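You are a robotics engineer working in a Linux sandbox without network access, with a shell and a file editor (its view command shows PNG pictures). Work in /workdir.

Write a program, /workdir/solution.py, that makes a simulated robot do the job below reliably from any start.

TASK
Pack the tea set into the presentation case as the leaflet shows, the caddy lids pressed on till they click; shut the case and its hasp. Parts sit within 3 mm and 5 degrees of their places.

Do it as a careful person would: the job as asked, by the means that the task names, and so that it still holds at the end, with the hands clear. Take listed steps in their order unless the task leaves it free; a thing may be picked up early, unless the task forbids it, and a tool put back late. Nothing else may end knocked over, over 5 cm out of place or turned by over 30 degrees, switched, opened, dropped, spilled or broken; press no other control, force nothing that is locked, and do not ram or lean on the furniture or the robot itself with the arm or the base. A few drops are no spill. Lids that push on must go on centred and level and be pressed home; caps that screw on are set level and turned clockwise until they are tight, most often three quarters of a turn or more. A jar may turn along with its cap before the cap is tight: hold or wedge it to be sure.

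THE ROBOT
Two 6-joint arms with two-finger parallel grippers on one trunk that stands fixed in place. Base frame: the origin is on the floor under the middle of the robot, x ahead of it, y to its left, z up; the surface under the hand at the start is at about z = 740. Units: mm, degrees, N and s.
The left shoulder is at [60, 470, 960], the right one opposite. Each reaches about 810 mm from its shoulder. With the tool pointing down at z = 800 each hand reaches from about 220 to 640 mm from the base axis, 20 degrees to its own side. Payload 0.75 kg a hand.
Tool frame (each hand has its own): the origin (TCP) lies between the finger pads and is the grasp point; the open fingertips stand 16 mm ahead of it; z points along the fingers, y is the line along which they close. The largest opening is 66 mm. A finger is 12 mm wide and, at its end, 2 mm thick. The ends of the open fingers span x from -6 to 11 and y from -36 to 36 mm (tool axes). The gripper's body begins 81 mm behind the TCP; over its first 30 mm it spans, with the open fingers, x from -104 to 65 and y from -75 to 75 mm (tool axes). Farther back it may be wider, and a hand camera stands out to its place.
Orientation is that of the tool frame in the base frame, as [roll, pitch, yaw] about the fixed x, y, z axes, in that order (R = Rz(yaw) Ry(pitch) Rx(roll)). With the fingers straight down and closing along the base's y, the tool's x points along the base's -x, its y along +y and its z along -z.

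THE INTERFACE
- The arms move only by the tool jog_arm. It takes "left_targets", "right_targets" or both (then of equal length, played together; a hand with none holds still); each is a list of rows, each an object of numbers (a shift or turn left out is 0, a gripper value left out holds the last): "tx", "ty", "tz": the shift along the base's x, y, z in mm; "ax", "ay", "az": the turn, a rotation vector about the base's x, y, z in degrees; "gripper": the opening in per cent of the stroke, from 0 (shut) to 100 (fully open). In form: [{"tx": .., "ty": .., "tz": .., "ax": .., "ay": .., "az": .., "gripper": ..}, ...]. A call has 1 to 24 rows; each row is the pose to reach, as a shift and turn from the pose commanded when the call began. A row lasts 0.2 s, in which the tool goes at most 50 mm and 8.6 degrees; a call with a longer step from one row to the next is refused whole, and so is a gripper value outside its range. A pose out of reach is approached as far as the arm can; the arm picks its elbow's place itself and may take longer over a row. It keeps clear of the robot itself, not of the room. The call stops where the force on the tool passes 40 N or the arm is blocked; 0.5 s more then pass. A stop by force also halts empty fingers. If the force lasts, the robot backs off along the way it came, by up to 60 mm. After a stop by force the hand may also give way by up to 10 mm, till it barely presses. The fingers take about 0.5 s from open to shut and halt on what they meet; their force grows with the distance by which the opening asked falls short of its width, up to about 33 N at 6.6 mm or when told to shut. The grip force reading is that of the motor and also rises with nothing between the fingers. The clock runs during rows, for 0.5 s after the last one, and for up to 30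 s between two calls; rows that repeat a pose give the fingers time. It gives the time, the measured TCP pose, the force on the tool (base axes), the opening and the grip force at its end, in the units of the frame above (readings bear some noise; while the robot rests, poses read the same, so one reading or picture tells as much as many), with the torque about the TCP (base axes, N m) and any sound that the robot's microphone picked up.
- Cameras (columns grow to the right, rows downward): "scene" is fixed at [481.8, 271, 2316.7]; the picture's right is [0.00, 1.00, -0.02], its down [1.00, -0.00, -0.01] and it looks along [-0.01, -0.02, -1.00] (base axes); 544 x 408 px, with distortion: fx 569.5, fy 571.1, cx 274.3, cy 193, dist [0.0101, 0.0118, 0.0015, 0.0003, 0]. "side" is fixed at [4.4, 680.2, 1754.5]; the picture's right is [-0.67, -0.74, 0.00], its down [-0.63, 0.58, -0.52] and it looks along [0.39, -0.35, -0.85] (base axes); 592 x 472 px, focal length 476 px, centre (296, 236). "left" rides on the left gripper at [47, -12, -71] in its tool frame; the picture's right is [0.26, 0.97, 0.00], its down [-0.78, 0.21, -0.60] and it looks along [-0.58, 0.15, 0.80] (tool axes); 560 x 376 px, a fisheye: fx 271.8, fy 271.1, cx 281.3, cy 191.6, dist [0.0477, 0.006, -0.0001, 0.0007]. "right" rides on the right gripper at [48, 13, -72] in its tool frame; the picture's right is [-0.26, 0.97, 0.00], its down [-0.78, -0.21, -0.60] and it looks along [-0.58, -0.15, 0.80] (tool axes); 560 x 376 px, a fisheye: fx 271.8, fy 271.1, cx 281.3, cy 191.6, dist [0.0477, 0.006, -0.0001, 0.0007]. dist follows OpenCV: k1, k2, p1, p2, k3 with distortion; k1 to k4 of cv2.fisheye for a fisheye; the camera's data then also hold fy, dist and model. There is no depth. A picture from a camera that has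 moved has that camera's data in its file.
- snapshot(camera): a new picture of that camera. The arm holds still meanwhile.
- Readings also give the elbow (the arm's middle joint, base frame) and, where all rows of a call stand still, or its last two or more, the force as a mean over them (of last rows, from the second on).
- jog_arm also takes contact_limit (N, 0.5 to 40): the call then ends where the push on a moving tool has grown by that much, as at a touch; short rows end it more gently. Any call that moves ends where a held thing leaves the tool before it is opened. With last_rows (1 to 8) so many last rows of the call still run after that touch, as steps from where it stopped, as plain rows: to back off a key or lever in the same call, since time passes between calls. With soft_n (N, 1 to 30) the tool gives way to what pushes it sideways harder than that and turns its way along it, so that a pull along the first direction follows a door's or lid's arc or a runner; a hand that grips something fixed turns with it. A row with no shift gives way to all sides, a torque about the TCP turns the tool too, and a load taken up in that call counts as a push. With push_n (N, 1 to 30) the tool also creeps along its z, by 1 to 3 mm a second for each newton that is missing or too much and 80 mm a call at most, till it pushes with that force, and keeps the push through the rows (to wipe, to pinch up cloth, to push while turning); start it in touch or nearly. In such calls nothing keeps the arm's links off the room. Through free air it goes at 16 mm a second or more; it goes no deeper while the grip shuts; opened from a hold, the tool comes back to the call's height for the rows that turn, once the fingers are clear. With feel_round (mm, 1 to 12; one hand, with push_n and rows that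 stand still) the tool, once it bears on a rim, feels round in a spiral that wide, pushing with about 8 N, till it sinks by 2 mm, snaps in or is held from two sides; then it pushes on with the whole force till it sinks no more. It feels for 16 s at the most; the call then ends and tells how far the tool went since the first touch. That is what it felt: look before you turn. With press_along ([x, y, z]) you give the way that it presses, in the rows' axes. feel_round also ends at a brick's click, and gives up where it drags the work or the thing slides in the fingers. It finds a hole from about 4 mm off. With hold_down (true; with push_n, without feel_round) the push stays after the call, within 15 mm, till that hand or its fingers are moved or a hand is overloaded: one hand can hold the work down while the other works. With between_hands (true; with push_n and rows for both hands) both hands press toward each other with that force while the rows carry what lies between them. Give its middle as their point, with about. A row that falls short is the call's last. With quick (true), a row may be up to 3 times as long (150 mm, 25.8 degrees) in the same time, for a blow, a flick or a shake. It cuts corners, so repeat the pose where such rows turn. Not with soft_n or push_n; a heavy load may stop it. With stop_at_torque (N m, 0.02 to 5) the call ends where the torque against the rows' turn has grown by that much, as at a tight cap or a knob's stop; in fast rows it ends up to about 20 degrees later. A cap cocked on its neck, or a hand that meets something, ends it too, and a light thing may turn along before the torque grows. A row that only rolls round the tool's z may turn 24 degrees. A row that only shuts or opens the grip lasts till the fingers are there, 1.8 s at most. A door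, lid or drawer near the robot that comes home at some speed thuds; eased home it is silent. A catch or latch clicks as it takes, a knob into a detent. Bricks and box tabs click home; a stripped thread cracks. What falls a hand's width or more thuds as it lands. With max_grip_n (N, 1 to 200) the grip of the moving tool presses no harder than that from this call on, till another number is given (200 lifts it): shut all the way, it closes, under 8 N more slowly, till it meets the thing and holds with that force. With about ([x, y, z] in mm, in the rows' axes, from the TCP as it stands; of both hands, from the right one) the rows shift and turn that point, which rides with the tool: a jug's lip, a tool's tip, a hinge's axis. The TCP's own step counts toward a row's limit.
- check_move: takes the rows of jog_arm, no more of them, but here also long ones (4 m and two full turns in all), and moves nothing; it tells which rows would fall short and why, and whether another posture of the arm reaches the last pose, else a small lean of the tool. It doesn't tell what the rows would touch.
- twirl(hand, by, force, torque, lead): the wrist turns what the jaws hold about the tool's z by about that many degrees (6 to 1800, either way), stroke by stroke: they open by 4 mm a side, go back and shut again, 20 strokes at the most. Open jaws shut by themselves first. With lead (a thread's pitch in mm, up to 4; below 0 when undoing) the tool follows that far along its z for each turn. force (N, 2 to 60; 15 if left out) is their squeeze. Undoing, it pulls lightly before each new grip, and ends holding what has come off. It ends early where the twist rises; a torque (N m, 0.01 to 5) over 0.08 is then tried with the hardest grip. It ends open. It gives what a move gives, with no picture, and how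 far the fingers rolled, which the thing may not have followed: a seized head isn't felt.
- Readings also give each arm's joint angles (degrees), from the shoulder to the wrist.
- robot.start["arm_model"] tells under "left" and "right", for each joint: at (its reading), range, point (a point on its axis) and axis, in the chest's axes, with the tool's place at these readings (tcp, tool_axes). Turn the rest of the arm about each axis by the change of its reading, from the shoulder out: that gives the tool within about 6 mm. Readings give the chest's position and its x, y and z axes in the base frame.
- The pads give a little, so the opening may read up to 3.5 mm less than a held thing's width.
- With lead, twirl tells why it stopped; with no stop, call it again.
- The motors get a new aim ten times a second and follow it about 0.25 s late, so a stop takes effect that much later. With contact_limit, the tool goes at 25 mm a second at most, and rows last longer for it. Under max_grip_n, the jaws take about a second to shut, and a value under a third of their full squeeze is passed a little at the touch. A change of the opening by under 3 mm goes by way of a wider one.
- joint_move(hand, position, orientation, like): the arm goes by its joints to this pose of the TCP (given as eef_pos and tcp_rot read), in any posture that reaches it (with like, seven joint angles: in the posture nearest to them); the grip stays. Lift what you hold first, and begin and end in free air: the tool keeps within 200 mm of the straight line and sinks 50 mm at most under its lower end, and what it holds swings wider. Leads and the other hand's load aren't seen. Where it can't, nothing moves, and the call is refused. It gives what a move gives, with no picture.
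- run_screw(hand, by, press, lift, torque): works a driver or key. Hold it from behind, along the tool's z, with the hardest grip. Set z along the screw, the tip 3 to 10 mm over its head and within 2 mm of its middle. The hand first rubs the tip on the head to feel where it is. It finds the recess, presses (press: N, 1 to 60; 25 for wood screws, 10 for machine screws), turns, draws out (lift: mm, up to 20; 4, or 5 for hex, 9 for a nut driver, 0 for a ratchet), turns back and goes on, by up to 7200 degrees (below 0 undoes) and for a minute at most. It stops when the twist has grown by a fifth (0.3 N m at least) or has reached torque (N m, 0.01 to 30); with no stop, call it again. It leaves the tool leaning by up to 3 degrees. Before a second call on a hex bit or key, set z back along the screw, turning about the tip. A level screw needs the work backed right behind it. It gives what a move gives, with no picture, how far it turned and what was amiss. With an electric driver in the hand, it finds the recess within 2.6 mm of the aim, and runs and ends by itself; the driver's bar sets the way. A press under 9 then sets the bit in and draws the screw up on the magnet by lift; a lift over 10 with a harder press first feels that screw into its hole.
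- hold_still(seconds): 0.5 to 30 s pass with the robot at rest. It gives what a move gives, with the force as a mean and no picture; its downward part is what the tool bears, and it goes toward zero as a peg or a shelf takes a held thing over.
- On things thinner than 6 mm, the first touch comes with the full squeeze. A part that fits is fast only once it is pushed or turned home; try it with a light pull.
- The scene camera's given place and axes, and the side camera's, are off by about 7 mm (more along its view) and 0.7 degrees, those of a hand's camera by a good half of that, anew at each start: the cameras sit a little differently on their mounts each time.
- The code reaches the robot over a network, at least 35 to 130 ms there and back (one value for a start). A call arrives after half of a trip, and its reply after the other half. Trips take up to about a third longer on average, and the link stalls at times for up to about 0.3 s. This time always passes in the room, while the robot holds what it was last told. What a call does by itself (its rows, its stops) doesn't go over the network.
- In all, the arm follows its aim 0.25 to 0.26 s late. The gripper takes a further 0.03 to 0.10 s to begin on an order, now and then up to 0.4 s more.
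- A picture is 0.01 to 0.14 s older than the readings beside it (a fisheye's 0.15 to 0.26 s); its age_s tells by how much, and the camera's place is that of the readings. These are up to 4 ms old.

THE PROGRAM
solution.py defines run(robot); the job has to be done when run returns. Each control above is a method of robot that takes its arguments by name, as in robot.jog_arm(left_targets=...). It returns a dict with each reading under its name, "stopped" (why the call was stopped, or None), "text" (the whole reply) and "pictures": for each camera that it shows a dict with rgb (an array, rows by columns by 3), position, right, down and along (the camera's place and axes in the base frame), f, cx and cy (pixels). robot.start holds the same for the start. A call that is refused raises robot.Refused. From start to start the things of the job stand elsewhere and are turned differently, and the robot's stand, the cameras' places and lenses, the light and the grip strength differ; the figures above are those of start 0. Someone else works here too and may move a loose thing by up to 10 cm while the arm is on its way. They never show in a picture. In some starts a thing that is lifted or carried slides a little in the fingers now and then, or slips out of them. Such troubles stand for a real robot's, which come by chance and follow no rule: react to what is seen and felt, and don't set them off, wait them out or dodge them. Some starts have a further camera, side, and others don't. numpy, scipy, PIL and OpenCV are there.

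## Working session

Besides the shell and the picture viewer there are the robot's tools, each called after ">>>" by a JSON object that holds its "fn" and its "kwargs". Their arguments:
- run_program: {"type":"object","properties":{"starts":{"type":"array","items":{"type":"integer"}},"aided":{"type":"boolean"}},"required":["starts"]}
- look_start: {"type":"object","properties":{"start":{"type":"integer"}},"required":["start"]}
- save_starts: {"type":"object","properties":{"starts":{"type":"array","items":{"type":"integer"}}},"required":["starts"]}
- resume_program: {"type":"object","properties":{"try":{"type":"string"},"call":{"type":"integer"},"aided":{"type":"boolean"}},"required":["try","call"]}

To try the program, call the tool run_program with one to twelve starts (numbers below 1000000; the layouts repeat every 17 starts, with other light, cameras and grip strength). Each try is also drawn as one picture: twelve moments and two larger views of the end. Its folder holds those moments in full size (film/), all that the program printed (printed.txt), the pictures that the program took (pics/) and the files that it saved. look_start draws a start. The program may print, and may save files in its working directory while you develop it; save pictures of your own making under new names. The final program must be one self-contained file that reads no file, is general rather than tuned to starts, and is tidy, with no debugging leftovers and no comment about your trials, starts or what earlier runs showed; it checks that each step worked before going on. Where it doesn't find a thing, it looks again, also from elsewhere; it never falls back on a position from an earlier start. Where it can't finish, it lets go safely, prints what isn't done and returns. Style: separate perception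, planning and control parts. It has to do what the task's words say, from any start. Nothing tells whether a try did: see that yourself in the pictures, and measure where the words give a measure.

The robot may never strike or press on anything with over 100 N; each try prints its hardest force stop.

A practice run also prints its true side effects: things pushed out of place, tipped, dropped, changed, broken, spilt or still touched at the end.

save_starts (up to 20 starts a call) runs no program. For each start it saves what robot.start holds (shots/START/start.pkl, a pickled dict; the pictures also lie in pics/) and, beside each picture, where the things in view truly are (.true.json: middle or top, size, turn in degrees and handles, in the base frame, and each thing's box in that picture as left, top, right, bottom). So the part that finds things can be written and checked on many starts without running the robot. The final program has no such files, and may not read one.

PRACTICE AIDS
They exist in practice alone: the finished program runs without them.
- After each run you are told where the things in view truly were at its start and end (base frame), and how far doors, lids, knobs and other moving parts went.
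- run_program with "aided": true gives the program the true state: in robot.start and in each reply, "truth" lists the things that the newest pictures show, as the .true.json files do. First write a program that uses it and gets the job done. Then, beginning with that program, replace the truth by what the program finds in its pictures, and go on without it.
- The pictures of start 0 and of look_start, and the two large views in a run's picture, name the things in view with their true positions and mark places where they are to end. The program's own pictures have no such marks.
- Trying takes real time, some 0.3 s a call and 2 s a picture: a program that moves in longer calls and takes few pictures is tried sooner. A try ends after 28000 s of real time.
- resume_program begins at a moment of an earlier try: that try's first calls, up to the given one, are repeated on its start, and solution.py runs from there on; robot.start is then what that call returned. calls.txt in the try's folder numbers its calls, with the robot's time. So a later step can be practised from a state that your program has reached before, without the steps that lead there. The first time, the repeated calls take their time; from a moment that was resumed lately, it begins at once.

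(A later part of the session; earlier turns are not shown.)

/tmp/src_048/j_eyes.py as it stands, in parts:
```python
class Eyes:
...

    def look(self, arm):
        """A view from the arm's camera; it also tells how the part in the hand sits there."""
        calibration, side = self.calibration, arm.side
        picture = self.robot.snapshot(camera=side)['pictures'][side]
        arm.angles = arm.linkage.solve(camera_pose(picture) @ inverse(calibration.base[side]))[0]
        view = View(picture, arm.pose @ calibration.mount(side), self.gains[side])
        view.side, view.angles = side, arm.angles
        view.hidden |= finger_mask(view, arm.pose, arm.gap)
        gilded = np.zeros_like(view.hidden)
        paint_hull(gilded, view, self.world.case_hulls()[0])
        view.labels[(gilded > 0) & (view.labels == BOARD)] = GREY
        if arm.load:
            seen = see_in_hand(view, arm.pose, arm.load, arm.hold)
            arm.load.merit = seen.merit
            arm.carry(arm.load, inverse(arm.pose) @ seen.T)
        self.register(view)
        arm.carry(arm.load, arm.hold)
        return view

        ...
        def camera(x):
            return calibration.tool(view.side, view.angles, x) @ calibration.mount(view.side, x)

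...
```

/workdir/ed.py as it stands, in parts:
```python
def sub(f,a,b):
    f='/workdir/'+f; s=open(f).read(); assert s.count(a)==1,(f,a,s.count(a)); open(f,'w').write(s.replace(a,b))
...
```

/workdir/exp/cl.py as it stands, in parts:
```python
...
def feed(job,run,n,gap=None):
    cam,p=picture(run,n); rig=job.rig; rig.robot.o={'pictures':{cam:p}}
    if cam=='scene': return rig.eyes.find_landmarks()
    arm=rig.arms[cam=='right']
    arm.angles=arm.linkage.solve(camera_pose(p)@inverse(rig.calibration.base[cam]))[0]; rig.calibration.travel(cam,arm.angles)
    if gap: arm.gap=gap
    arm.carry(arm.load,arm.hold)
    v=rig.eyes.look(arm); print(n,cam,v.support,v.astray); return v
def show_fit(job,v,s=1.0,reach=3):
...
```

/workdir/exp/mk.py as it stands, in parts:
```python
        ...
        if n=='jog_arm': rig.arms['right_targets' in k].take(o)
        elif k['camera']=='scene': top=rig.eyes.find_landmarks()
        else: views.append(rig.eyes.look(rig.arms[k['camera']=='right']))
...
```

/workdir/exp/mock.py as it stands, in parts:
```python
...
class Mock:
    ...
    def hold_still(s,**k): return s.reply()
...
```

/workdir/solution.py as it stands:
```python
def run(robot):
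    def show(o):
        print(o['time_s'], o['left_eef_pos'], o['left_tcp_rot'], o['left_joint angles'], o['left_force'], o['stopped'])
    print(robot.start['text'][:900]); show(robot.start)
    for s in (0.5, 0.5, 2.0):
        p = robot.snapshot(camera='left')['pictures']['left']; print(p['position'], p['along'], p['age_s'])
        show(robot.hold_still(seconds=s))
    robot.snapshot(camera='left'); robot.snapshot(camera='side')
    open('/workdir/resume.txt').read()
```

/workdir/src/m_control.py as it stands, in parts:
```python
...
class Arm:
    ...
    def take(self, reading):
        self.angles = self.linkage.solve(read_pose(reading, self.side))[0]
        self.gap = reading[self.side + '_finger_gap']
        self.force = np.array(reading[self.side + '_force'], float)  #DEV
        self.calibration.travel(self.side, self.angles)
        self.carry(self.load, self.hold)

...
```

View /workdir/v/a.png

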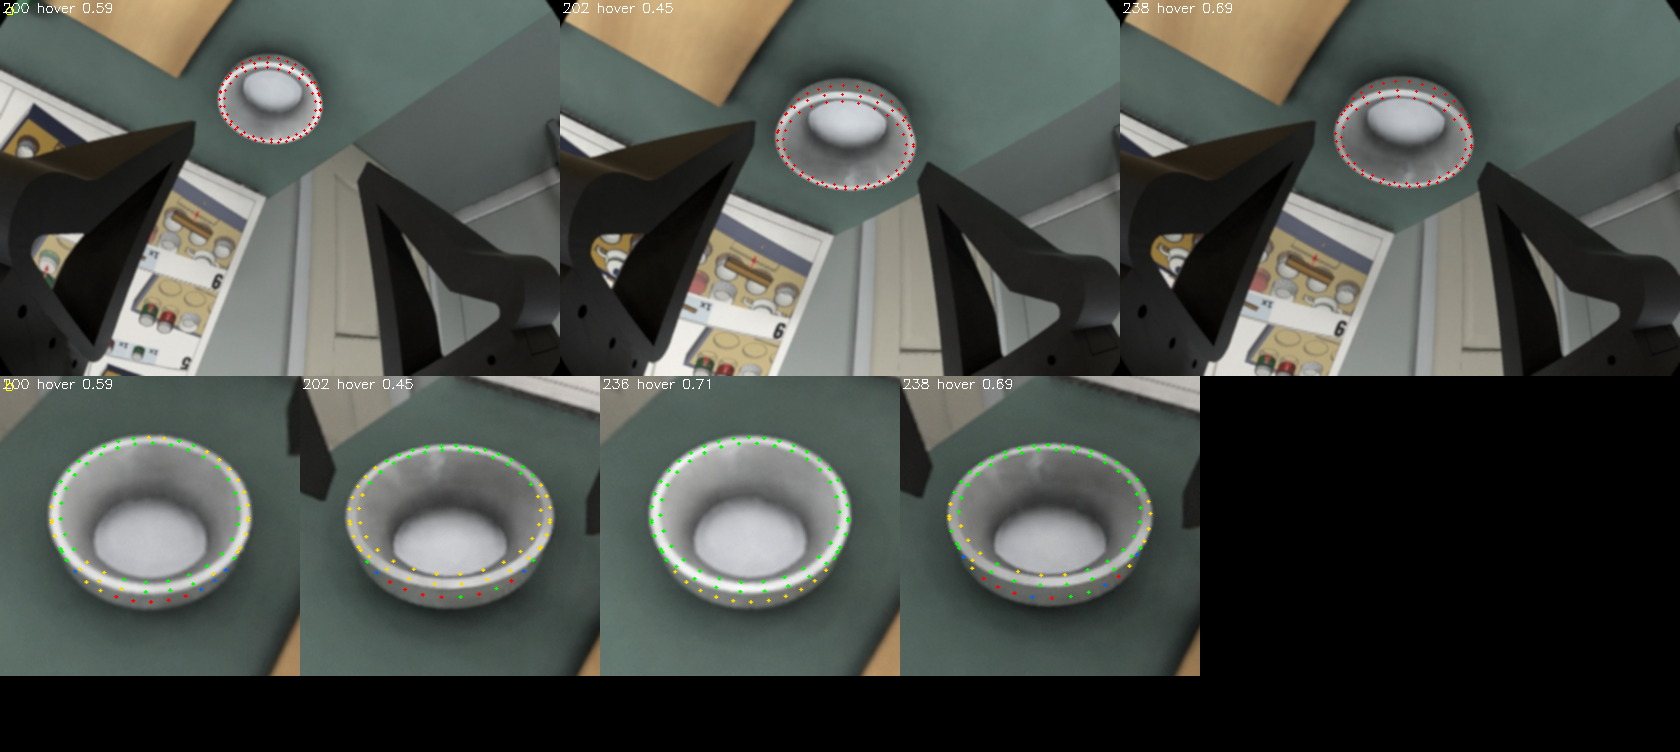

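```bash
cd /workdir; cat > /tmp/p.py <<'E'
from ed import *
sub('src/j_eyes.py','''    def look(self, arm):
        """A view from the arm's camera; it also tells how the part in the hand sits there."""
''','''    def look(self, arm):
        """A view from the arm's camera. A picture of a swaying hand belies its readings, so a misfit is retaken."""
        view = self._glance(arm)
        if 'case' in view.astray:
            arm.take(self.robot.hold_still(seconds=0.6))
            view = self._glance(arm)
        return view

    def _glance(self, arm):
        """One view, which also tells how the part in the hand sits there."""
''')
sub('exp/ck.py',"rig.eyes.look(","rig.eyes._glance(")
sub('exp/ck.py',"        elif k['camera']=='scene'","        elif name=='hold_still': pass\n        elif k['camera']=='scene'")
sub('exp/cl.py',"rig.eyes.look(","rig.eyes._glance(")
E
./py /tmp/p.py; sed -i 's/rig.eyes.look(/rig.eyes._glance(/' exp/mk.py; cat sol.py; (./py exp/mock.py 0 1 2 3 4 5 6 7 8 > /tmp/m1.txt 2>&1 &  ./py exp/mock.py 9 10 11 12 13 14 15 16 > /tmp/m2.txt 2>&1; wait); cat /tmp/m1.txt /tmp/m2.txt | grep -vE "risk 0\.[0-5].*final|^ way|^ haul" | cut -c1-130
```

```text
import glob as _glob
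for _n in sorted(_glob.glob('/workdir/src/*.py')):
    exec(compile(open(_n).read(), _n, 'exec'), globals())
===== 0 [502.77 179.29] [466.65 167.94]
 leg infuser left risk 0.73 lean 9 tilt 91 [487.8  526.4  765.04]
 leg infuser left risk 0.73 lean 40 tilt 80 final
 leg green caddy left risk 0.63 lean 20 tilt 0 final
 leg saucer 3 right risk 0.73 lean 0 tilt 0 [354.65 -52.06 748.  ]
 leg saucer 4 right risk 0.74 lean 20 tilt 0 final
 leg cup 1 right risk 0.56 lean 0 tilt 0 [322.65   7.94 740.  ]
 leg cup 2 right risk 0.61 lean 10 tilt 0 [322.65   7.94 740.  ]
 leg cup 3 right risk 0.56 lean 0 tilt 0 [322.65   7.94 740.  ]
 leg cup 4 right risk 0.66 lean 30 tilt 0 final
 leg scoop right risk 1.77 lean 0 tilt 0 [410.65 -52.06 748.  ]
 leg scoop left risk 1.40 lean 20 tilt 0 final
 lid left lean 50 40
 hasp left lean 42
calls 529 cpu 39
===== 1 [556.02  83.94] [446.94  61.19]
 leg red caddy left risk 0.84 lean 0 tilt 0 [310.94  -2.81 740.  ]
 leg green caddy left risk 0.80 lean 0 tilt 0 [310.94  -2.81 740.  ]
 leg red lid left risk 0.63 lean 30 tilt 0 final
 leg green lid left risk 0.93 lean 10 tilt 0 [310.94  -2.81 740.  ]
 leg saucer 2 right risk 0.58 lean 0 tilt 0 [302.94  -2.81 740.  ]
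 leg cup 1 right risk 0.56 lean 0 tilt 0 [302.94  -2.81 740.  ]
 leg cup 2 right risk 0.96 lean 40 tilt 0 final
 leg scoop right risk 0.74 lean 0 tilt 0 [302.94  -2.81 740.  ]
 lid left lean 60 40
 hasp left lean 34
calls 518 cpu 15
===== 2 [601.33  74.49] [467.2   67.21]
 leg red caddy left risk 1.09 lean 0 tilt 0 [339.2   87.21 740.  ]
 leg red caddy right risk 0.73 lean 30 tilt 0 final
 leg green caddy left risk 0.83 lean 0 tilt 0 [347.2   27.21 740.  ]
 leg red lid left risk 0.77 lean 11 tilt 19 final
 leg green lid left risk 0.99 lean 0 tilt 0 [347.2   27.21 740.  ]
 leg saucer 1 right risk 0.60 lean 0 tilt 0 [331.2   39.21 740.  ]
 leg saucer 2 right risk 0.60 lean 0 tilt 0 [331.2   39.21 740.  ]
 leg saucer 3 right risk 0.62 lean 20 tilt 0 final
 leg cup 2 right risk 0.56 lean 0 tilt 0 [339.2    3.21 740.  ]
 leg cup 3 right risk 1.02 lean 40 tilt 0 final
 leg scoop right risk 0.75 lean 0 tilt 0 [331.2    3.21 740.  ]
 lid left lean 70 40
 hasp left lean 42
calls 530 cpu 16
===== 3 [529.43  21.4 ] [513.17  21.17]
 leg red caddy left risk 0.77 lean 0 tilt 0 [345.17   5.17 740.  ]
 leg green caddy left risk 0.85 lean 0 tilt 0 [345.17   5.17 740.  ]
 leg red lid left risk 0.76 lean 0 tilt 0 [345.17   5.17 740.  ]
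 leg green lid left risk 0.85 lean 10 tilt 0 [345.17   5.17 740.  ]
 leg saucer 1 right risk 0.59 lean 0 tilt 0 [337.17   5.17 740.  ]
 leg saucer 2 right risk 0.75 lean 20 tilt 0 final
 leg cup 1 right risk 0.57 lean 0 tilt 0 [337.17   5.17 740.  ]
 leg cup 2 right risk 0.84 lean 24 tilt 64 final
 leg cup 3 right risk 2.22 lean 55 tilt 0 [ 473.17 -342.83  748.  ]
 leg scoop right risk 0.69 lean 5 tilt 5 final
 lid left lean 80 40
 hasp left lean 42
calls 512 cpu 21
===== 4 [548.5   12.75] [505.59  17.57]
 leg teapot left risk 0.64 lean 10 tilt 0 final
 leg pitcher left risk 1.41 lean 59 tilt 89 final
 leg sieve left risk 0.65 lean 30 tilt 0 final
 leg red caddy left risk 0.80 lean 0 tilt 0 [353.59   1.57 740.  ]
 leg green caddy left risk 0.79 lean 0 tilt 0 [353.59   1.57 740.  ]
 leg red lid left risk 0.81 lean 12 tilt 12 [353.59   1.57 740.  ]
 leg green lid left risk 0.75 lean 0 tilt 0 [353.59   1.57 740.  ]
 leg saucer 2 right risk 0.84 lean 30 tilt 0 final
 leg cup 1 left risk 0.72 lean 34 tilt 65 final
 leg cup 4 right risk 1.10 lean 17 tilt 63 [ 513.59 -394.43  751.79]
 leg scoop right risk 0.78 lean 5 tilt 5 final
 lid left lean 80 40
 hasp left lean 42
calls 486 cpu 23
===== 5 [503.29 119.82] [460.79 123.78]
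packing the infuser: the infuser cannot be taken as it lies
!! the infuser cannot be taken as it lies
FAILED stock wanted: ['infuser']
calls 70 cpu 20
===== 6 [562.14 145.  ] [504.15 136.09]
 leg green caddy left risk 1.42 lean 20 tilt 0 final
 leg saucer 2 right risk 0.58 lean 0 tilt 0 [336.15   0.09 740.  ]
 leg saucer 3 right risk 0.60 lean 0 tilt 0 [336.15   0.09 740.  ]
 leg cup 1 right risk 0.80 lean 0 tilt 0 [392.15 -95.91 748.  ]
 leg cup 2 right risk 0.96 lean 20 tilt 0 [392.15 -95.91 748.  ]
 leg cup 3 right risk 0.72 lean 30 tilt 0 final
 leg cup 4 right risk 0.98 lean 40 tilt 0 final
 leg scoop right risk 0.77 lean 5 tilt 5 [336.15   0.09 740.  ]
 lid left lean 50 40
 hasp left lean 42
calls 478 cpu 18
===== 7 [550.28  30.02] [458.63  22.95]
 leg infuser left risk 0.77 lean 40 tilt 80 final
 leg red caddy left risk 0.77 lean 0 tilt 0 [338.63  30.95 740.  ]
 leg green caddy left risk 0.82 lean 0 tilt 0 [338.63  30.95 740.  ]
 leg red lid left risk 0.80 lean 20 tilt 20 [338.63  30.95 740.  ]
 leg green lid left risk 0.74 lean 0 tilt 0 [338.63  30.95 740.  ]
 leg saucer 2 right risk 0.77 lean 20 tilt 0 final
 leg saucer 3 right risk 0.86 lean 30 tilt 0 final
 leg cup 1 right risk 0.56 lean 0 tilt 0 [322.63  -5.05 740.  ]
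 leg cup 4 right risk 0.90 lean 26 tilt 60 final
 leg scoop right risk 0.71 lean 10 tilt 0 final
 lid left lean 70 40
 hasp left lean 42
calls 500 cpu 17
===== 8 [484.24  10.54] [459.78  24.33]
 leg teapot left risk 1.10 lean 16 tilt 16 [435.78 344.33 748.  ]
 leg red caddy left risk 0.77 lean 0 tilt 0 [323.78  -3.67 740.  ]
 leg green caddy left risk 0.80 lean 0 tilt 0 [323.78  -3.67 740.  ]
 leg red lid left risk 0.74 lean 0 tilt 0 [323.78  -3.67 740.  ]
 leg green lid left risk 0.74 lean 12 tilt 12 [323.78  -3.67 740.  ]
 leg saucer 1 right risk 0.58 lean 0 tilt 0 [315.78  -3.67 740.  ]
 leg saucer 2 right risk 0.79 lean 20 tilt 0 final
 leg cup 1 right risk 1.12 lean 40 tilt 0 [323.78  56.33 740.  ]
 leg scoop right risk 0.74 lean 10 tilt 0 final
 lid left lean 70 40
 hasp left lean 42
calls 512 cpu 15
===== 9 [468.82 -27.09] [448.49 -20.74]
 leg teapot left risk 0.72 lean 10 tilt 0 final
 leg pitcher left risk 0.76 lean 30 tilt 0 final
 leg sieve left risk 0.61 lean 30 tilt 0 final
 leg red caddy left risk 0.63 lean 0 tilt 0 [312.49  -0.74 740.  ]
 leg green caddy left risk 0.58 lean 0 tilt 0 [312.49  -0.74 740.  ]
 leg red lid left risk 0.72 lean 0 tilt 0 [312.49  -0.74 740.  ]
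 leg green lid left risk 0.68 lean 0 tilt 0 [312.49  -0.74 740.  ]
 lid right lean 80 40
 hasp left lean 42
calls 441 cpu 10
===== 10 [504.69  71.1 ] [465.66  73.64]
 leg red caddy left risk 2.43 lean 14 tilt 16 final
 leg green caddy left risk 0.81 lean 0 tilt 0 [345.66 -14.36 740.  ]
 leg red lid left risk 0.66 lean 30 tilt 0 final
 leg green lid left risk 0.90 lean 0 tilt 0 [337.66 -26.36 740.  ]
 leg saucer 2 right risk 0.58 lean 0 tilt 0 [321.66  -2.36 740.  ]
 leg cup 1 right risk 0.56 lean 0 tilt 0 [321.66  -2.36 740.  ]
 leg cup 2 right risk 0.93 lean 30 tilt 64 [ 346.6  -161.48  760.11]
 leg scoop right risk 0.74 lean 0 tilt 0 [321.66  -2.36 740.  ]
 lid left lean 70 40
 hasp left lean 42
calls 482 cpu 30
===== 11 [548.09  60.36] [459.78  69.38]
 leg red caddy left risk 1.00 lean 0 tilt 0 [323.78   5.38 740.  ]
 leg red caddy right risk 0.64 lean 30 tilt 0 final
 leg green caddy left risk 0.80 lean 0 tilt 0 [323.78   5.38 740.  ]
 leg red lid left risk 0.68 lean 30 tilt 0 final
 leg green lid left risk 0.82 lean 0 tilt 0 [323.78   5.38 740.  ]
 leg saucer 2 right risk 0.58 lean 0 tilt 0 [315.78   5.38 740.  ]
 leg cup 1 right risk 0.56 lean 0 tilt 0 [323.78   5.38 740.  ]
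 leg cup 2 right risk 0.86 lean 40 tilt 0 final
 leg scoop right risk 0.74 lean 0 tilt 0 [315.78   5.38 740.  ]
 lid left lean 70 40
 hasp left lean 42
calls 558 cpu 21
===== 12 [493.81 -27.91] [507.64 -31.57]
 leg teapot left risk 0.87 lean 10 tilt 0 final
 leg pitcher left risk 0.73 lean 0 tilt 0 [339.64   0.43 740.  ]
 leg sieve left risk 0.74 lean 30 tilt 0 final
 leg red caddy left risk 0.64 lean 0 tilt 0 [339.64   0.43 740.  ]
 leg green caddy left risk 0.58 lean 0 tilt 0 [339.64   0.43 740.  ]
 leg red lid left risk 0.73 lean 0 tilt 0 [339.64   0.43 740.  ]
 leg green lid left risk 0.81 lean 20 tilt 0 [339.64   0.43 740.  ]
 leg saucer 1 right risk 0.90 lean 30 tilt 0 final
 leg saucer 3 right risk 0.95 lean 30 tilt 0 final
 lid right lean 80 40
 hasp left lean 42
calls 516 cpu 21
===== 13 [468.26  72.12] [446.69  64.37]
 leg green caddy left risk 0.85 lean 0 tilt 0 [310.69   0.37 740.  ]
 leg green lid left risk 0.63 lean 30 tilt 0 final
 leg saucer 2 right risk 0.58 lean 0 tilt 0 [294.69   0.37 740.  ]
 leg saucer 3 right risk 1.43 lean 40 tilt 0 [294.69 -59.63 740.  ]
 leg cup 1 right risk 0.56 lean 0 tilt 0 [294.69   0.37 740.  ]
 leg cup 2 right risk 3.00 lean 55 tilt 0 [384.43  14.98 779.8 ]
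 leg scoop right risk 0.75 lean 0 tilt 0 [294.69   0.37 740.  ]
 lid left lean 50 40
 hasp left lean 34
calls 483 cpu 16
===== 14 [494.49 -31.94] [462.49 -28.38]
 leg teapot left risk 1.46 lean 10 tilt 0 final
 leg pitcher left risk 0.78 lean 0 tilt 0 [342.49   3.62 740.  ]
 leg sieve left risk 0.88 lean 40 tilt 0 final
 leg red caddy left risk 0.72 lean 0 tilt 0 [342.49   3.62 740.  ]
 leg green caddy left risk 0.63 lean 0 tilt 0 [342.49   3.62 740.  ]
 leg red lid left risk 0.70 lean 0 tilt 0 [342.49   3.62 740.  ]
 leg green lid left risk 0.74 lean 0 tilt 0 [342.49   3.62 740.  ]
 leg cup 1 right risk 0.65 lean 30 tilt 0 final
 leg cup 3 right risk 1.00 lean 17 tilt 63 [ 454.49 -320.38  751.79]
 lid right lean 80 40
 hasp right lean 42
calls 463 cpu 20
===== 15 [623.48 217.54] [506.91 220.18]
 leg saucer 3 right risk 0.97 lean 30 tilt 0 [402.91 -11.82 748.  ]
 leg cup 2 right risk 1.44 lean 45 tilt 0 [394.91 -11.82 748.  ]
 leg cup 3 right risk 0.66 lean 10 tilt 0 [394.91 -11.82 748.  ]
 leg cup 4 right risk 0.87 lean 40 tilt 0 final
 leg scoop right risk 1.42 lean 5 tilt 5 [450.91 -11.82 748.  ]
 leg scoop left risk 0.98 lean 10 tilt 0 final
 lid left lean 50 40
 hasp left lean 34
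calls 512 cpu 25
===== 16 [ 652.2  -158.84] [ 453.27 -149.64]
 leg teapot left risk 1.63 lean 13 tilt 19 [333.27  -9.64 740.  ]
 leg teapot right risk 1.04 lean 10 tilt 0 final
 leg pitcher left risk 0.57 lean 0 tilt 0 [333.27  -9.64 740.  ]
 leg teapot lid left risk 0.72 lean 0 tilt 0 [325.27   2.36 740.  ]
 leg red caddy left risk 0.57 lean 0 tilt 0 [325.27   2.36 740.  ]
 leg green caddy left risk 0.58 lean 0 tilt 0 [325.27   2.36 740.  ]
 leg red lid right risk 0.62 lean 30 tilt 0 final
 leg green lid left risk 0.79 lean 20 tilt 0 [325.27   2.36 740.  ]
 leg cup 4 right risk 1.09 lean 40 tilt 0 final
 lid right lean 50 40
 hasp right lean 42
calls 491 cpu 14
```

```bash
cd /workdir && ls && wc -l src/*.py && cat final && cat fpall
```

```text
__pycache__
build
dev.py
ed.py
exp
final
fpall
lg
mont.py
pics
py
resume.txt
runs
shots
sol.py
solution.py
src
start0
v
   168 src/a_base.py
    99 src/b_arm.py
    65 src/c_colour.py
   209 src/d_edges.py
   170 src/e_shapes.py
   239 src/e_turned.py
   116 src/f_layout.py
   160 src/g_calibration.py
    69 src/h_eyes.py
   238 src/i_world.py
   142 src/j_eyes.py
   312 src/j_find.py
   117 src/j_track.py
   150 src/k_plan.py
   330 src/l_grasp.py
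   123 src/l_haul.py
    41 src/l_places.py
    62 src/l_shut.py
   188 src/m_control.py
   190 src/n_rig.py
   281 src/o_handle.py
    81 src/o_shut.py
   152 src/p_job.py
  3702 total
#!/bin/bash
cd /workdir; cat src/*.py | grep -v '#DEV$' > solution.py; python3 -m py_compile solution.py && wc -l solution.py && python3 exp/lint.py
./py exp/fp.py 0 1 2 3 4 5 6 7 8 > v/o1.txt 2>&1 & ./py exp/fp.py 9 10 11 12 13 14 15 16 > v/o2.txt 2>&1; wait; cat v/o1.txt v/o2.txt
```

```bash
cd /workdir && ./final; wc solution.py; awk 'length>120' solution.py | head
```

```text
3658 solution.py
undefined self top
unused arg eye outline
unused local weights __init__
unused local weights __init__
unused local weights explain
unused local weights explain
longest 120 over 120: 0 over 130: 0
  3658  21463 180885 solution.py
```

```bash
cd /workdir && time bash fpall 2>&1 | tail -60
```

```text
8s [(163, 450)] 0 18 [] infuser e[-1.  1. -1.] tilt 91/91 m 0.57
14s [(235, 203), (205, 564)] 1 18 [] 
22s [(235, 204), (265, 195), (340, 168), (208, 213), (298, 198), (316, 174), (361, 159), (283, 174)] 2 18 [] 
11s [(259, 153)] 3 18 [] 
11s [(237, 195)] 4 18 [] 
12s [(355, 90)] 5 18 [] MISS infuser [278.0, 329.0, 760.0] tilt 19 got teapot 0.74
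4s [] 6 18 [] 
14s [(361, 165), (247, 186), (220, 198), (343, 135), (292, 180), (364, 117)] 7 18 [] 
9s [] 8 18 [] 
23s [(280, 501), (301, 240), (313, 156), (298, 267), (286, 438)] 9 18 [] 
20s [(367, 122), (364, 98), (286, 146), (310, 128), (244, 158)] 10 18 [] 
4s [] 11 18 [] 
7s [] 12 18 [] 
17s [(349, 215), (355, 188), (364, 146), (340, 245)] 13 18 [] 
7s [] 14 18 [] 
7s [(334, 174)] 15 18 [] 
6s [] 16 18 [] 
real	1m49.649s
user	3m20.866s
sys	0m0.472s
```

```bash
cd /workdir && cat src/p_job.py src/o_handle.py
```

```text
# ======================================================================
# The job
# ======================================================================

MISHAPS = (Trouble, ArithmeticError, LookupError, ValueError, cv2.error)


class Job:
    """Does the steps in their order, and recovers from what goes wrong in them."""

    def __init__(self, robot):
        self.rig = Rig(robot)
        self.world, self.handler = self.rig.world, Handler(self.rig)
        self.inspected = False

    def work(self):
        world, hauler, closer = self.world, Hauler(self.rig), Closer(self.rig)
        self.insist('finding the parts', lambda: world.parts, self.rig.take_stock)
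        self.insist('turning the case toward the robot', hauler.is_done, hauler.step, 16)
        for _ in range(3):
            for place in PLACES:
                self.insist('packing the ' + place.name, lambda: world.packed(place), lambda: self.fill(place), 12)
            self.insist('checking the parts', lambda: self.inspected or self.open_places(), self.inspect)
            if self.inspected:
                break
        else:
            raise Trouble('parts keep leaving their places')
        self.insist('shutting the lid', lambda: not world.lid_angle, closer.lower_lid)
        self.insist('shutting the hasp', lambda: world.hasp_shut, closer.push_hasp)
        self.insist('clearing the hands', lambda: all(map(self.rig.is_parked, self.rig.arms)), self.rig.park_both)

    def open_places(self):
        return [place for place in PLACES if not self.world.packed(place)]

    def insist(self, what, is_done, step, tries=4):
        """Repeats a step till it is done, but not after the same mishap four times; after each it recovers first."""
        mishap, mishaps = None, []
        for _ in range(tries):
            try:
                if mishap:
                    self.recover(mishap)
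                    mishap = None
                if is_done():
                    return
                checkpoint(self, what)  #DEV
                step()
            except MISHAPS as raised:
                mishap = raised
                mishaps.append(str(mishap))
                print('%s: %s' % (what, mishap))
                dev_trouble(mishap)  #DEV
                if mishaps.count(str(mishap)) == 4:
                    break
        if mishap or not is_done():
            raise Trouble(what + ' has failed')

    def recover(self, mishap):
        """Frees the hands, and looks again at whatever may have moved."""
        rig, lost = self.rig, mishap.part if isinstance(mishap, Lost) else None
        self.world.parts = [part for part in self.world.parts if part is not lost]
        for arm in rig.arms:
            if arm.load is lost:
                arm.carry(None, None)
            if not rig.is_parked(arm):
                if not arm.load:
                    arm.set_gap(min(arm.gap + 8.0, FULL_GAP))
                if arm.pose[2, 3] < TABLE_Z + 130.0:
                    clear = shifted(arm.pose, 40.0 * UP) if arm.load else backed_off(arm.pose, 50.0)
                    arm.follow([clear], CREEP, free=False)
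        if lost:
            return rig.take_stock()
        rig.get_bearings()
        for arm in rig.arms:
            if arm.load:
                self.handler.put(arm, LegPlanner(rig, arm.load).way_down(arm))

    def fill(self, place):
        """Carries a part one leg toward the place; what has fallen into the case comes first."""
        world = self.world
        if not any(part.shape is place.shape and not part.place for part in world.parts):
            self.rig.take_stock()
        loose = [part for part in world.parts if not part.place]
        fallen = [part for part in loose if world.over_case(part.middle)]
        for part in fallen:
            if not part.refused and world.place_under(part):
                return self.handler.judge(part, world.place_under(part), [])
        parts = [part for part in fallen or loose if part.shape is place.shape]
        if parts:
            part, leg = plan_leg(self.rig, parts, world.target_at(place))
        elif fallen:
            part, leg = fallen[0], LegPlanner(self.rig, fallen[0]).fetch()
            if not leg:
                raise Lost(part, 'cannot be taken out of the case')
        else:
            return self.find_at(place)
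        say(' leg', place.name, leg.arm.side, 'risk %.2f' % leg.risk, 'lean %.0f' % lean_of(part.T @ leg.grasp), 'tilt %.0f' % part.tilt, 'final' if leg.target.place else leg.target.T[:3, 3])  #DEV
        self.handler.carry(part, leg)

    def find_at(self, place):
        """Looks whether a part that is found nowhere else has dropped right into its place."""
        world, part = self.world, Part(place.shape, self.world.case @ place.T)
        seen = see_packed(world, self.rig.close_looks(part.top), part, place)
        if seen.merit < WELL_SEEN or not world.is_seated(seen, place, 3.0):
            raise Trouble('the %s is not found' % place.shape.name)
        world.parts.append(seen)

    def inspect(self):
        """Looks at each part that lies uppermost in the case, and closer at one that seems to be off its place."""
        rig, world = self.rig, self.world
        parts = [world.packed(place) for place in PLACES if not any(other.base is place for other in PLACES)]
        tops = np.array([part.top for part in parts])
        views = rig.survey(tops)

        def sits(part, views):
            seen = see_packed(world, views, part, part.place)
            say('   inspected', part.place.name, 'merit %.2f' % seen.merit, len(views))  #DEV
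            return seen.merit > SEEN and world.is_seated(seen, part.place, 2.0)

        for part, top in zip(parts, tops):
            best = [view for view, _ in best_sights(world, views, top, 2)]
            if not sits(part, best) and not sits(part, rig.close_looks(top)):
                raise Lost(part, 'has left its place')
        self.handler.straighten(world.packed(PLACES[0]))
        self.inspected = True

    def give_up(self, reason):
        """Sets down what is held, clears the hands, and says what is not done."""
        for _ in range(3):
            try:
                self.recover(reason)
                self.rig.park_both()
                break
            except MISHAPS as raised:
                reason = raised
        left = ['the %s is not packed' % place.name for place in self.open_places()]
        if self.world.lid_angle:
            left.append('the lid is not shut')
        if not self.world.hasp_shut:
            left.append('the hasp is not shut')
        print('Not done: %s.' % '; '.join(left or ['the hands are not clear']))


def run(robot):
    job = Job(robot)
    try:
        job.work()
        print('The tea set is packed; the case and its hasp are shut.')
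    except Trouble as trouble:
        print('Giving up: %s.' % trouble)
        job.give_up(trouble)


# ======================================================================
# Control: taking parts and setting them down
# ======================================================================

GENTLE_GRIP, LIGHT_GRIP, FIRM_GRIP, FULL_GRIP = 5.0, 12.0, 32.0, 200.0
GRIP_FORCES = {TEAPOT: 20.0, PITCHER: 20.0, **dict.fromkeys((RED_CADDY, GREEN_CADDY) + CADDY_LIDS, FIRM_GRIP)}
DELICATE = (INFUSER, SIEVE, CUP)  # they need no squeeze while they hang upright
BLOCKED = 3.8  # a load that stays so far above where it is sent rests on something


class Handler:
    """Carries parts, one leg at a time."""

    def __init__(self, rig):
        self.rig, self.world, self.eyes = rig, rig.world, rig.eyes
        self.refusals = dict.fromkeys(PLACES, 0)  # how often a part has been found sitting badly there
        self.clicked = set()  # the places at which a lid has clicked

    def carry(self, part, leg):
        if self.take(part, leg):
            self.put(leg.arm, leg.target)

    def take(self, part, leg):
        """Picks the part up, unless a close look shows that the grasp has to be planned anew."""
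        arm, shape, grip = leg.arm, part.shape, part.grip
        ahead = apply(inverse(leg.grasp), shape.body)
        clear = min(21.0 - ahead[np.abs(ahead[:, 0]) < 16.0, 2].min(), HOVER)
        self.rig.travel(arm, backed_off(part.T @ leg.grasp, HOVER), grip.opening(OPEN_PLAY))
        if not self.is_in_place(arm, part):
            return False
        arm.follow([backed_off(part.T @ leg.grasp, clear)], rest=2)
        if not self.is_in_place(arm, part):
            arm.back_off(HOVER - clear)
            return False
        if not arm.reach_in(part.T @ leg.grasp, clear):
            raise Lost(part, 'cannot be reached as it was seen')
        force = GRIP_FORCES.get(shape, LIGHT_GRIP)
        arm.set_gap(0.0, max_grip_n=force)
        say('   grip', arm.miss(part.T @ leg.grasp), 'gap', arm.gap, 'width', grip.width)  #DEV
        if not grip.width - 6.0 < arm.gap < grip.width + 3.0:
            raise Lost(part, 'is not between the fingers')
        hold = inverse(arm.pose) @ part.T
        hold[1, 3] -= apply(hold, UP * grip.height)[1]
        sunk = max(float(self.world.ground(part.middle)) - part.T[2, 3], 0.0) if part.tilt < 35 else 0.0
        arm.carry(part, hold)
        arm.clicked = False
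        if shape in DELICATE and part.tilt < 10.0:
            force = GENTLE_GRIP
        arm.follow([shifted(arm.pose, UP * (LIFT + sunk))], CREEP, free=False, max_grip_n=force)
        say('   lifted gap', arm.gap, 'force', self.rig.robot.last[arm.side + '_finger_force'])  #DEV
        return True

    def is_in_place(self, arm, part):
        """Looks at the part, and tells whether it is near enough to where it was for its grasp to stay good."""
        shape, view = part.shape, self.eyes.look(arm)
        seen = see_again(self.world, view, part)
        dev_view('hover', view, seen, part)  #DEV
        if seen.merit < SEEN:
            raise Lost(part, 'is not where it was')
        if shape.round:
            seen.T = pose(seen.T[:3, 3], turn_onto(part.T[:3, 2], seen.T[:3, 2]) @ part.T[:3, :3])
        change, part.T = difference(seen.T, part.T), seen.T
        return norm(change[:3]) < 7.0 and norm(change[3:]) < 9.0

    def put(self, arm, target):
        """Sets the arm's load down at the target; tells the world where it has come to rest."""
        for _ in range(6):
            seat = self.line_up(arm, target)
            if self.enter(arm, seat, target) and self.bring_home(arm, seat, target):
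                return self.let_go(arm, target, seat)
            self.world.calibration.loosen('case', (2.0, 2.0, 0.7))
            arm.follow([shifted(seat, UP * (target.entry + 10.0))], CREEP, free=False)
        raise Trouble('the %s does not go into its place' % arm.load.shape.name)

    def aim(self, arm, target):
        """The tool's pose with the load on the target, as a function that follows what further looks reveal."""
        part, world = arm.load, self.world
        target = world.target_at(target.place) if target.place else target
        risks, poses = LegPlanner(self.rig, part).place_risks(arm, target, inverse(arm.hold)[None], 8.0)
        say('   put risk %.2f' % risks.min())  #DEV
        if not np.isfinite(risks.min()):
            raise Trouble('the %s cannot be set down as it is held' % part.shape.name)
        risks = risks[:, 0] * np.where(are_alike(poses[:, 0], arm.pose), 0.5, 1.0)
        rest = poses[risks.argmin(), 0] @ arm.hold
        in_case = inverse(world.case) @ rest
        return lambda: (world.case @ in_case if target.place else rest) @ inverse(arm.hold)

    def line_up(self, arm, target):
        """Brings the load just over the target; gives the tool's pose with the load seated."""
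        seat, part = self.aim(arm, target), arm.load
        for looks in range(7):
            before = seat()
            off = difference(before, arm.pose)
            near = norm(off[:2]) < 25.0 and norm(off[3:]) < 8.0
            if near:
                arm.follow([shifted(before, UP * (target.entry + 8.0))], CREEP, rest=2)
            else:
                self.rig.travel(arm, shifted(before, UP * (target.entry + LIFT)))
            hold = arm.hold  #DEV
            view = self.eyes.look(arm)
            dev_view('held', view, part, Part(part.shape, arm.pose @ hold))  #DEV
            if target.place and 'case' in view.astray:
                raise Trouble('the case is not where it was')
            if target.place and part.merit < SEEN:
                raise Trouble('the %s does not sit in the fingers as it should' % part.shape.name)
            change = difference(seat(), before)
            if norm(change[3:]) > 7.0:
                seat = self.aim(arm, target)
            elif not target.place or near and (norm(change[:3]) < 2.5 or looks > 3):
                return seat()
        raise Trouble('the %s cannot be lined up' % part.shape.name)

    def enter(self, arm, seat, target):
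        """Takes the load past the rim of its place; tells whether it has gone in, as far as its height can tell."""
        foot, stop = arm.hold[:3, 3], stop_height(arm, target)
        path = way_in(self.rig, arm, seat, target)
        arm.follow(path[:1], CREEP, rest=2)
        arm.settle(path[0], 0.9 if target.place else 2.5, foot, 4)
        say('   above', arm.miss(path[0], foot), 'stop %.1f' % stop)  #DEV
        if not target.place:
            return True
        arm.follow(path[1:], (2.5, 2.5), free=False, rest=2)
        say('   entered', arm.miss(seat, foot), 'entry', target.entry, 'turn', difference(arm.pose, seat)[3:])  #DEV
        passed = max(target.entry - 4.0, stop + 2.2)
        if arm.height_over(seat) > passed:
            arm.descend(seat, max(target.entry - 9.0, stop - 0.5))
        return arm.height_over(seat) < passed

    def bring_home(self, arm, seat, target):
        """Takes the load the rest of its way down; tells whether it may be let go."""
        if target.place and arm.load.shape in CADDY_LIDS:
            return self.press_home(arm, seat, target.place)
        foot, stop = arm.hold[:3, 3], stop_height(arm, target)
        if target.place and target.place.base and norm(arm.miss(seat, foot)[:2]) > 1.2:
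            arm.settle(shifted(seat, UP * (stop + 3.0)), 0.9, foot, 2)
            say('   centred', arm.miss(seat, foot))  #DEV
        short = arm.height_over(seat) - stop
        if short > 1.5:
            short = arm.descend(seat, stop) - stop
        on_rim = target.place and short > BLOCKED and target.entry - stop - short < 8.0
        if short > 2.0 and not on_rim:
            short = min(arm.descend(seat, stop - min(short, 3.5)) - stop, short)
        return not target.place or short < BLOCKED

    def press_home(self, arm, seat, place):
        """Presses a caddy's lid down ever harder, till it clicks or goes astray; tells whether it has clicked."""
        inward = -bearing(arm.linkage.azimuth(seat[:3, 3]))
        for depth in (1.0, 8.0, 16.0, 25.0, 35.0):
            if not arm.clicked:
                arm.follow([shifted(seat, depth * (0.25 * inward - UP))], (5.0, 4.0), free=False, rest=3)
            miss = arm.miss(seat, arm.hold[:3, 3])
            say('   pressed', depth, miss, arm.force, arm.clicked)  #DEV
            if arm.clicked or norm(miss[:2]) > 5.0 or not -3.5 < miss[2] < (4.5 if depth > 1.0 else 7.0):
                break
        arm.relax()
        self.world.calibration.loosen('case', (2.0, 2.0, 0.7))
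        if arm.clicked:
            self.clicked.add(place)
        return arm.clicked

    def let_go(self, arm, target, seat):
        """Opens the fingers, backs off, and sees how the part has come to rest."""
        part, place, world = arm.load, target.place, self.world
        T, gap = seat @ arm.hold, part.grip.opening(RELEASE_PLAY)
        for _ in range(3):
            arm.set_gap(gap)
            if arm.gap > gap - 3.5:
                break
            say('   wedged', arm.gap, arm.height_over(seat))  #DEV
            arm.set_gap(0.0)
            arm.follow([shifted(arm.pose, 3.0 * UP)], CREEP, free=False, rest=2)
        arm.carry(None, None)
        if not place:
            T = world.dropped(part.shape, pose(T[:3, 3], turn_z(heading(T[:3, 0]))) if T[2, 2] > 0.8 else T)
        part.T, part.place, part.grip = T, place, part.shape.grips[0]
        arm.back_off()
        if place:
            world.calibration.loosen('case', (0.7, 0.7, 0.25))
            return self.judge(part, place, [self.eyes.look(arm)])
        view = self.eyes.look(arm)
        seen = see_again(world, view, part)
        dev_view('left', view, seen, part)  #DEV
        if seen.merit < SEEN:
            raise Lost(part, 'is not seen where it was set down')
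        part.T = seen.T

    def judge(self, part, place, views):
        """Takes the part for packed, or leaves it to be set there anew, each time with more leeway.

        Where the views leave a doubt, it looks from other sides. Once in, the infuser and a caddy's lid cannot be
        lifted without what bears them.
        """
        world = self.world
        leeway = 4.0 if part.shape in CADDY_LIDS else 2.0 if part.shape is INFUSER else 0.3 * self.refusals[place]
        seen = see_packed(world, views, part, place) if views else Part(part.shape, part.T)
        if views: dev_view('left', views[0], seen, part)  #DEV
        part.place = None
        if seen.merit < WELL_SEEN or not world.is_seated(seen, place, leeway):
            views = views + self.rig.close_looks(part.top)
            seen = see_packed(world, views, part, place)
            dev_view('again', views[-1], seen, part)  #DEV
        if seen.merit < SEEN:
            raise Lost(part, 'is not seen where it was set down')
        if world.is_seated(seen, place, leeway) and (part.shape not in CADDY_LIDS or place in self.clicked):
            part.T, part.place = world.seated(seen, place), place
        else:
            part.T, part.refused = seen.T, True
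            self.refusals[place] += 1
            self.clicked.discard(place)

    def straighten(self, teapot):
        """Turns the packed teapot back by its neck, if what was put into it has left it askew."""
        rig, world = self.rig, self.world
        for _ in range(3):
            seen = see_packed(world, rig.close_looks(teapot.top), teapot, teapot.place)
            say('   teapot #%d merit %.2f skew %.1f' % (rig.robot.n, seen.merit, world.skew(seen)))  #DEV
            skew = world.skew(seen)
            if abs(skew) < 2.0:
                return
            arm, grasp = plan_twist(rig, teapot)
            rig.take_hold(arm, grasp, TEAPOT_NECK.grips[0].width, LIGHT_GRIP)
            foot = apply(world.case, teapot.place.T[:3, 3])
            arm.follow([turned_about(arm.pose, foot, turn_z(-1.3 * skew))], (2.0, 1.0), free=False, rest=2)
            arm.set_gap(TEAPOT_NECK.grips[0].opening(RELEASE_PLAY))
            arm.back_off()
            teapot.T = pose(foot, turn_z(heading(seen.T[:3, 0]) - skew))


class Hauler:
    """Slides the case round to face the robot."""

    def __init__(self, rig):
        self.rig, self.world, self.handler = rig, rig.world, Handler(rig)

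    def is_done(self):
        if any(part.place for part in self.world.parts): return True  #DEV
        return is_handy(self.world) and not stranded(self.rig, self.world.case)

    def step(self):
        """Moves a part out of the case's way, or the case away from such a part, or else pulls the case onward."""
        way, blockers = way_round(self.world)
        blockers += [part for part in stranded(self.rig, self.world.case if is_handy(self.world) else way[-1])
                     if part not in blockers]
        say(' way', [(*T[:2, 3].round().tolist(), round(heading(T[:3, 0]))) for T in way[::4]], [p.shape.name for p in blockers])  #DEV

        def keep_out(points, radius):
            clearances = [case_clearance(way, points + UP * height).min(0) for height in (10.0, 55.0)]
            return np.min(clearances, 0) < radius + 26.0

        if blockers:
            legs = {part: LegPlanner(self.rig, part).fetch(keep_out) for part in blockers}
            part = min(blockers, key=lambda part: legs[part].risk if legs[part] else np.inf)
            leg, aside = legs[part], way_aside(self.world, part)
            if leg and (leg.risk < RISKY or len(aside) < 3):
                return self.handler.carry(part, leg)
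            if len(aside) > 2:
                way = aside
        self.pull(way)

    def pull(self, way):
        haul, world = plan_haul(self.rig, way), self.world
        arm = haul.arm
        say(' haul', arm.side, haul.width, haul.grasp[:2, 3], 'lean %.0f' % lean_of(haul.grasp), len(haul.way), '%.2f' % haul.merit)  #DEV
        self.rig.take_hold(arm, haul.grasp, haul.width, FULL_GRIP)
        grasp, before = inverse(world.case) @ arm.pose, world.landmarks()
        goal = haul.way[-1] @ grasp
        arm.follow(haul.way @ grasp, (12.0, 3.0), free=False, rest=2)
        say('   pulled', difference(arm.pose, goal), arm.gap)  #DEV
        lag = np.clip(difference(goal, arm.pose) * vec(1, 1, 0, 0, 0, 1), -12.0, 12.0)
        arm.follow([moved(goal, 1.6 * lag)], (6.0, 2.0), free=False, rest=2)
        say('   pulled', difference(arm.pose, goal), arm.gap)  #DEV
        arm.relax()
        world.calibration.set_landmark('case', arm.pose @ inverse(grasp))
        world.follow(before)
        case = world.case  #DEV
        arm.set_gap(haul.width + OPEN_PLAY)
        arm.back_off()
        self.rig.get_bearings()
        say('   case', world.case[:2, 3], heading(world.case[:3, 0]), 'slip', difference(world.case, case))  #DEV
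```

```bash
cd /workdir && cp solution.py /tmp/solution_051.py && rm -rf /tmp/src_051 && cp -r src /tmp/src_051 && df -h /workdir | tail -1
```

```text
/dev/vda        252G  5.1G   77G   7% /
```

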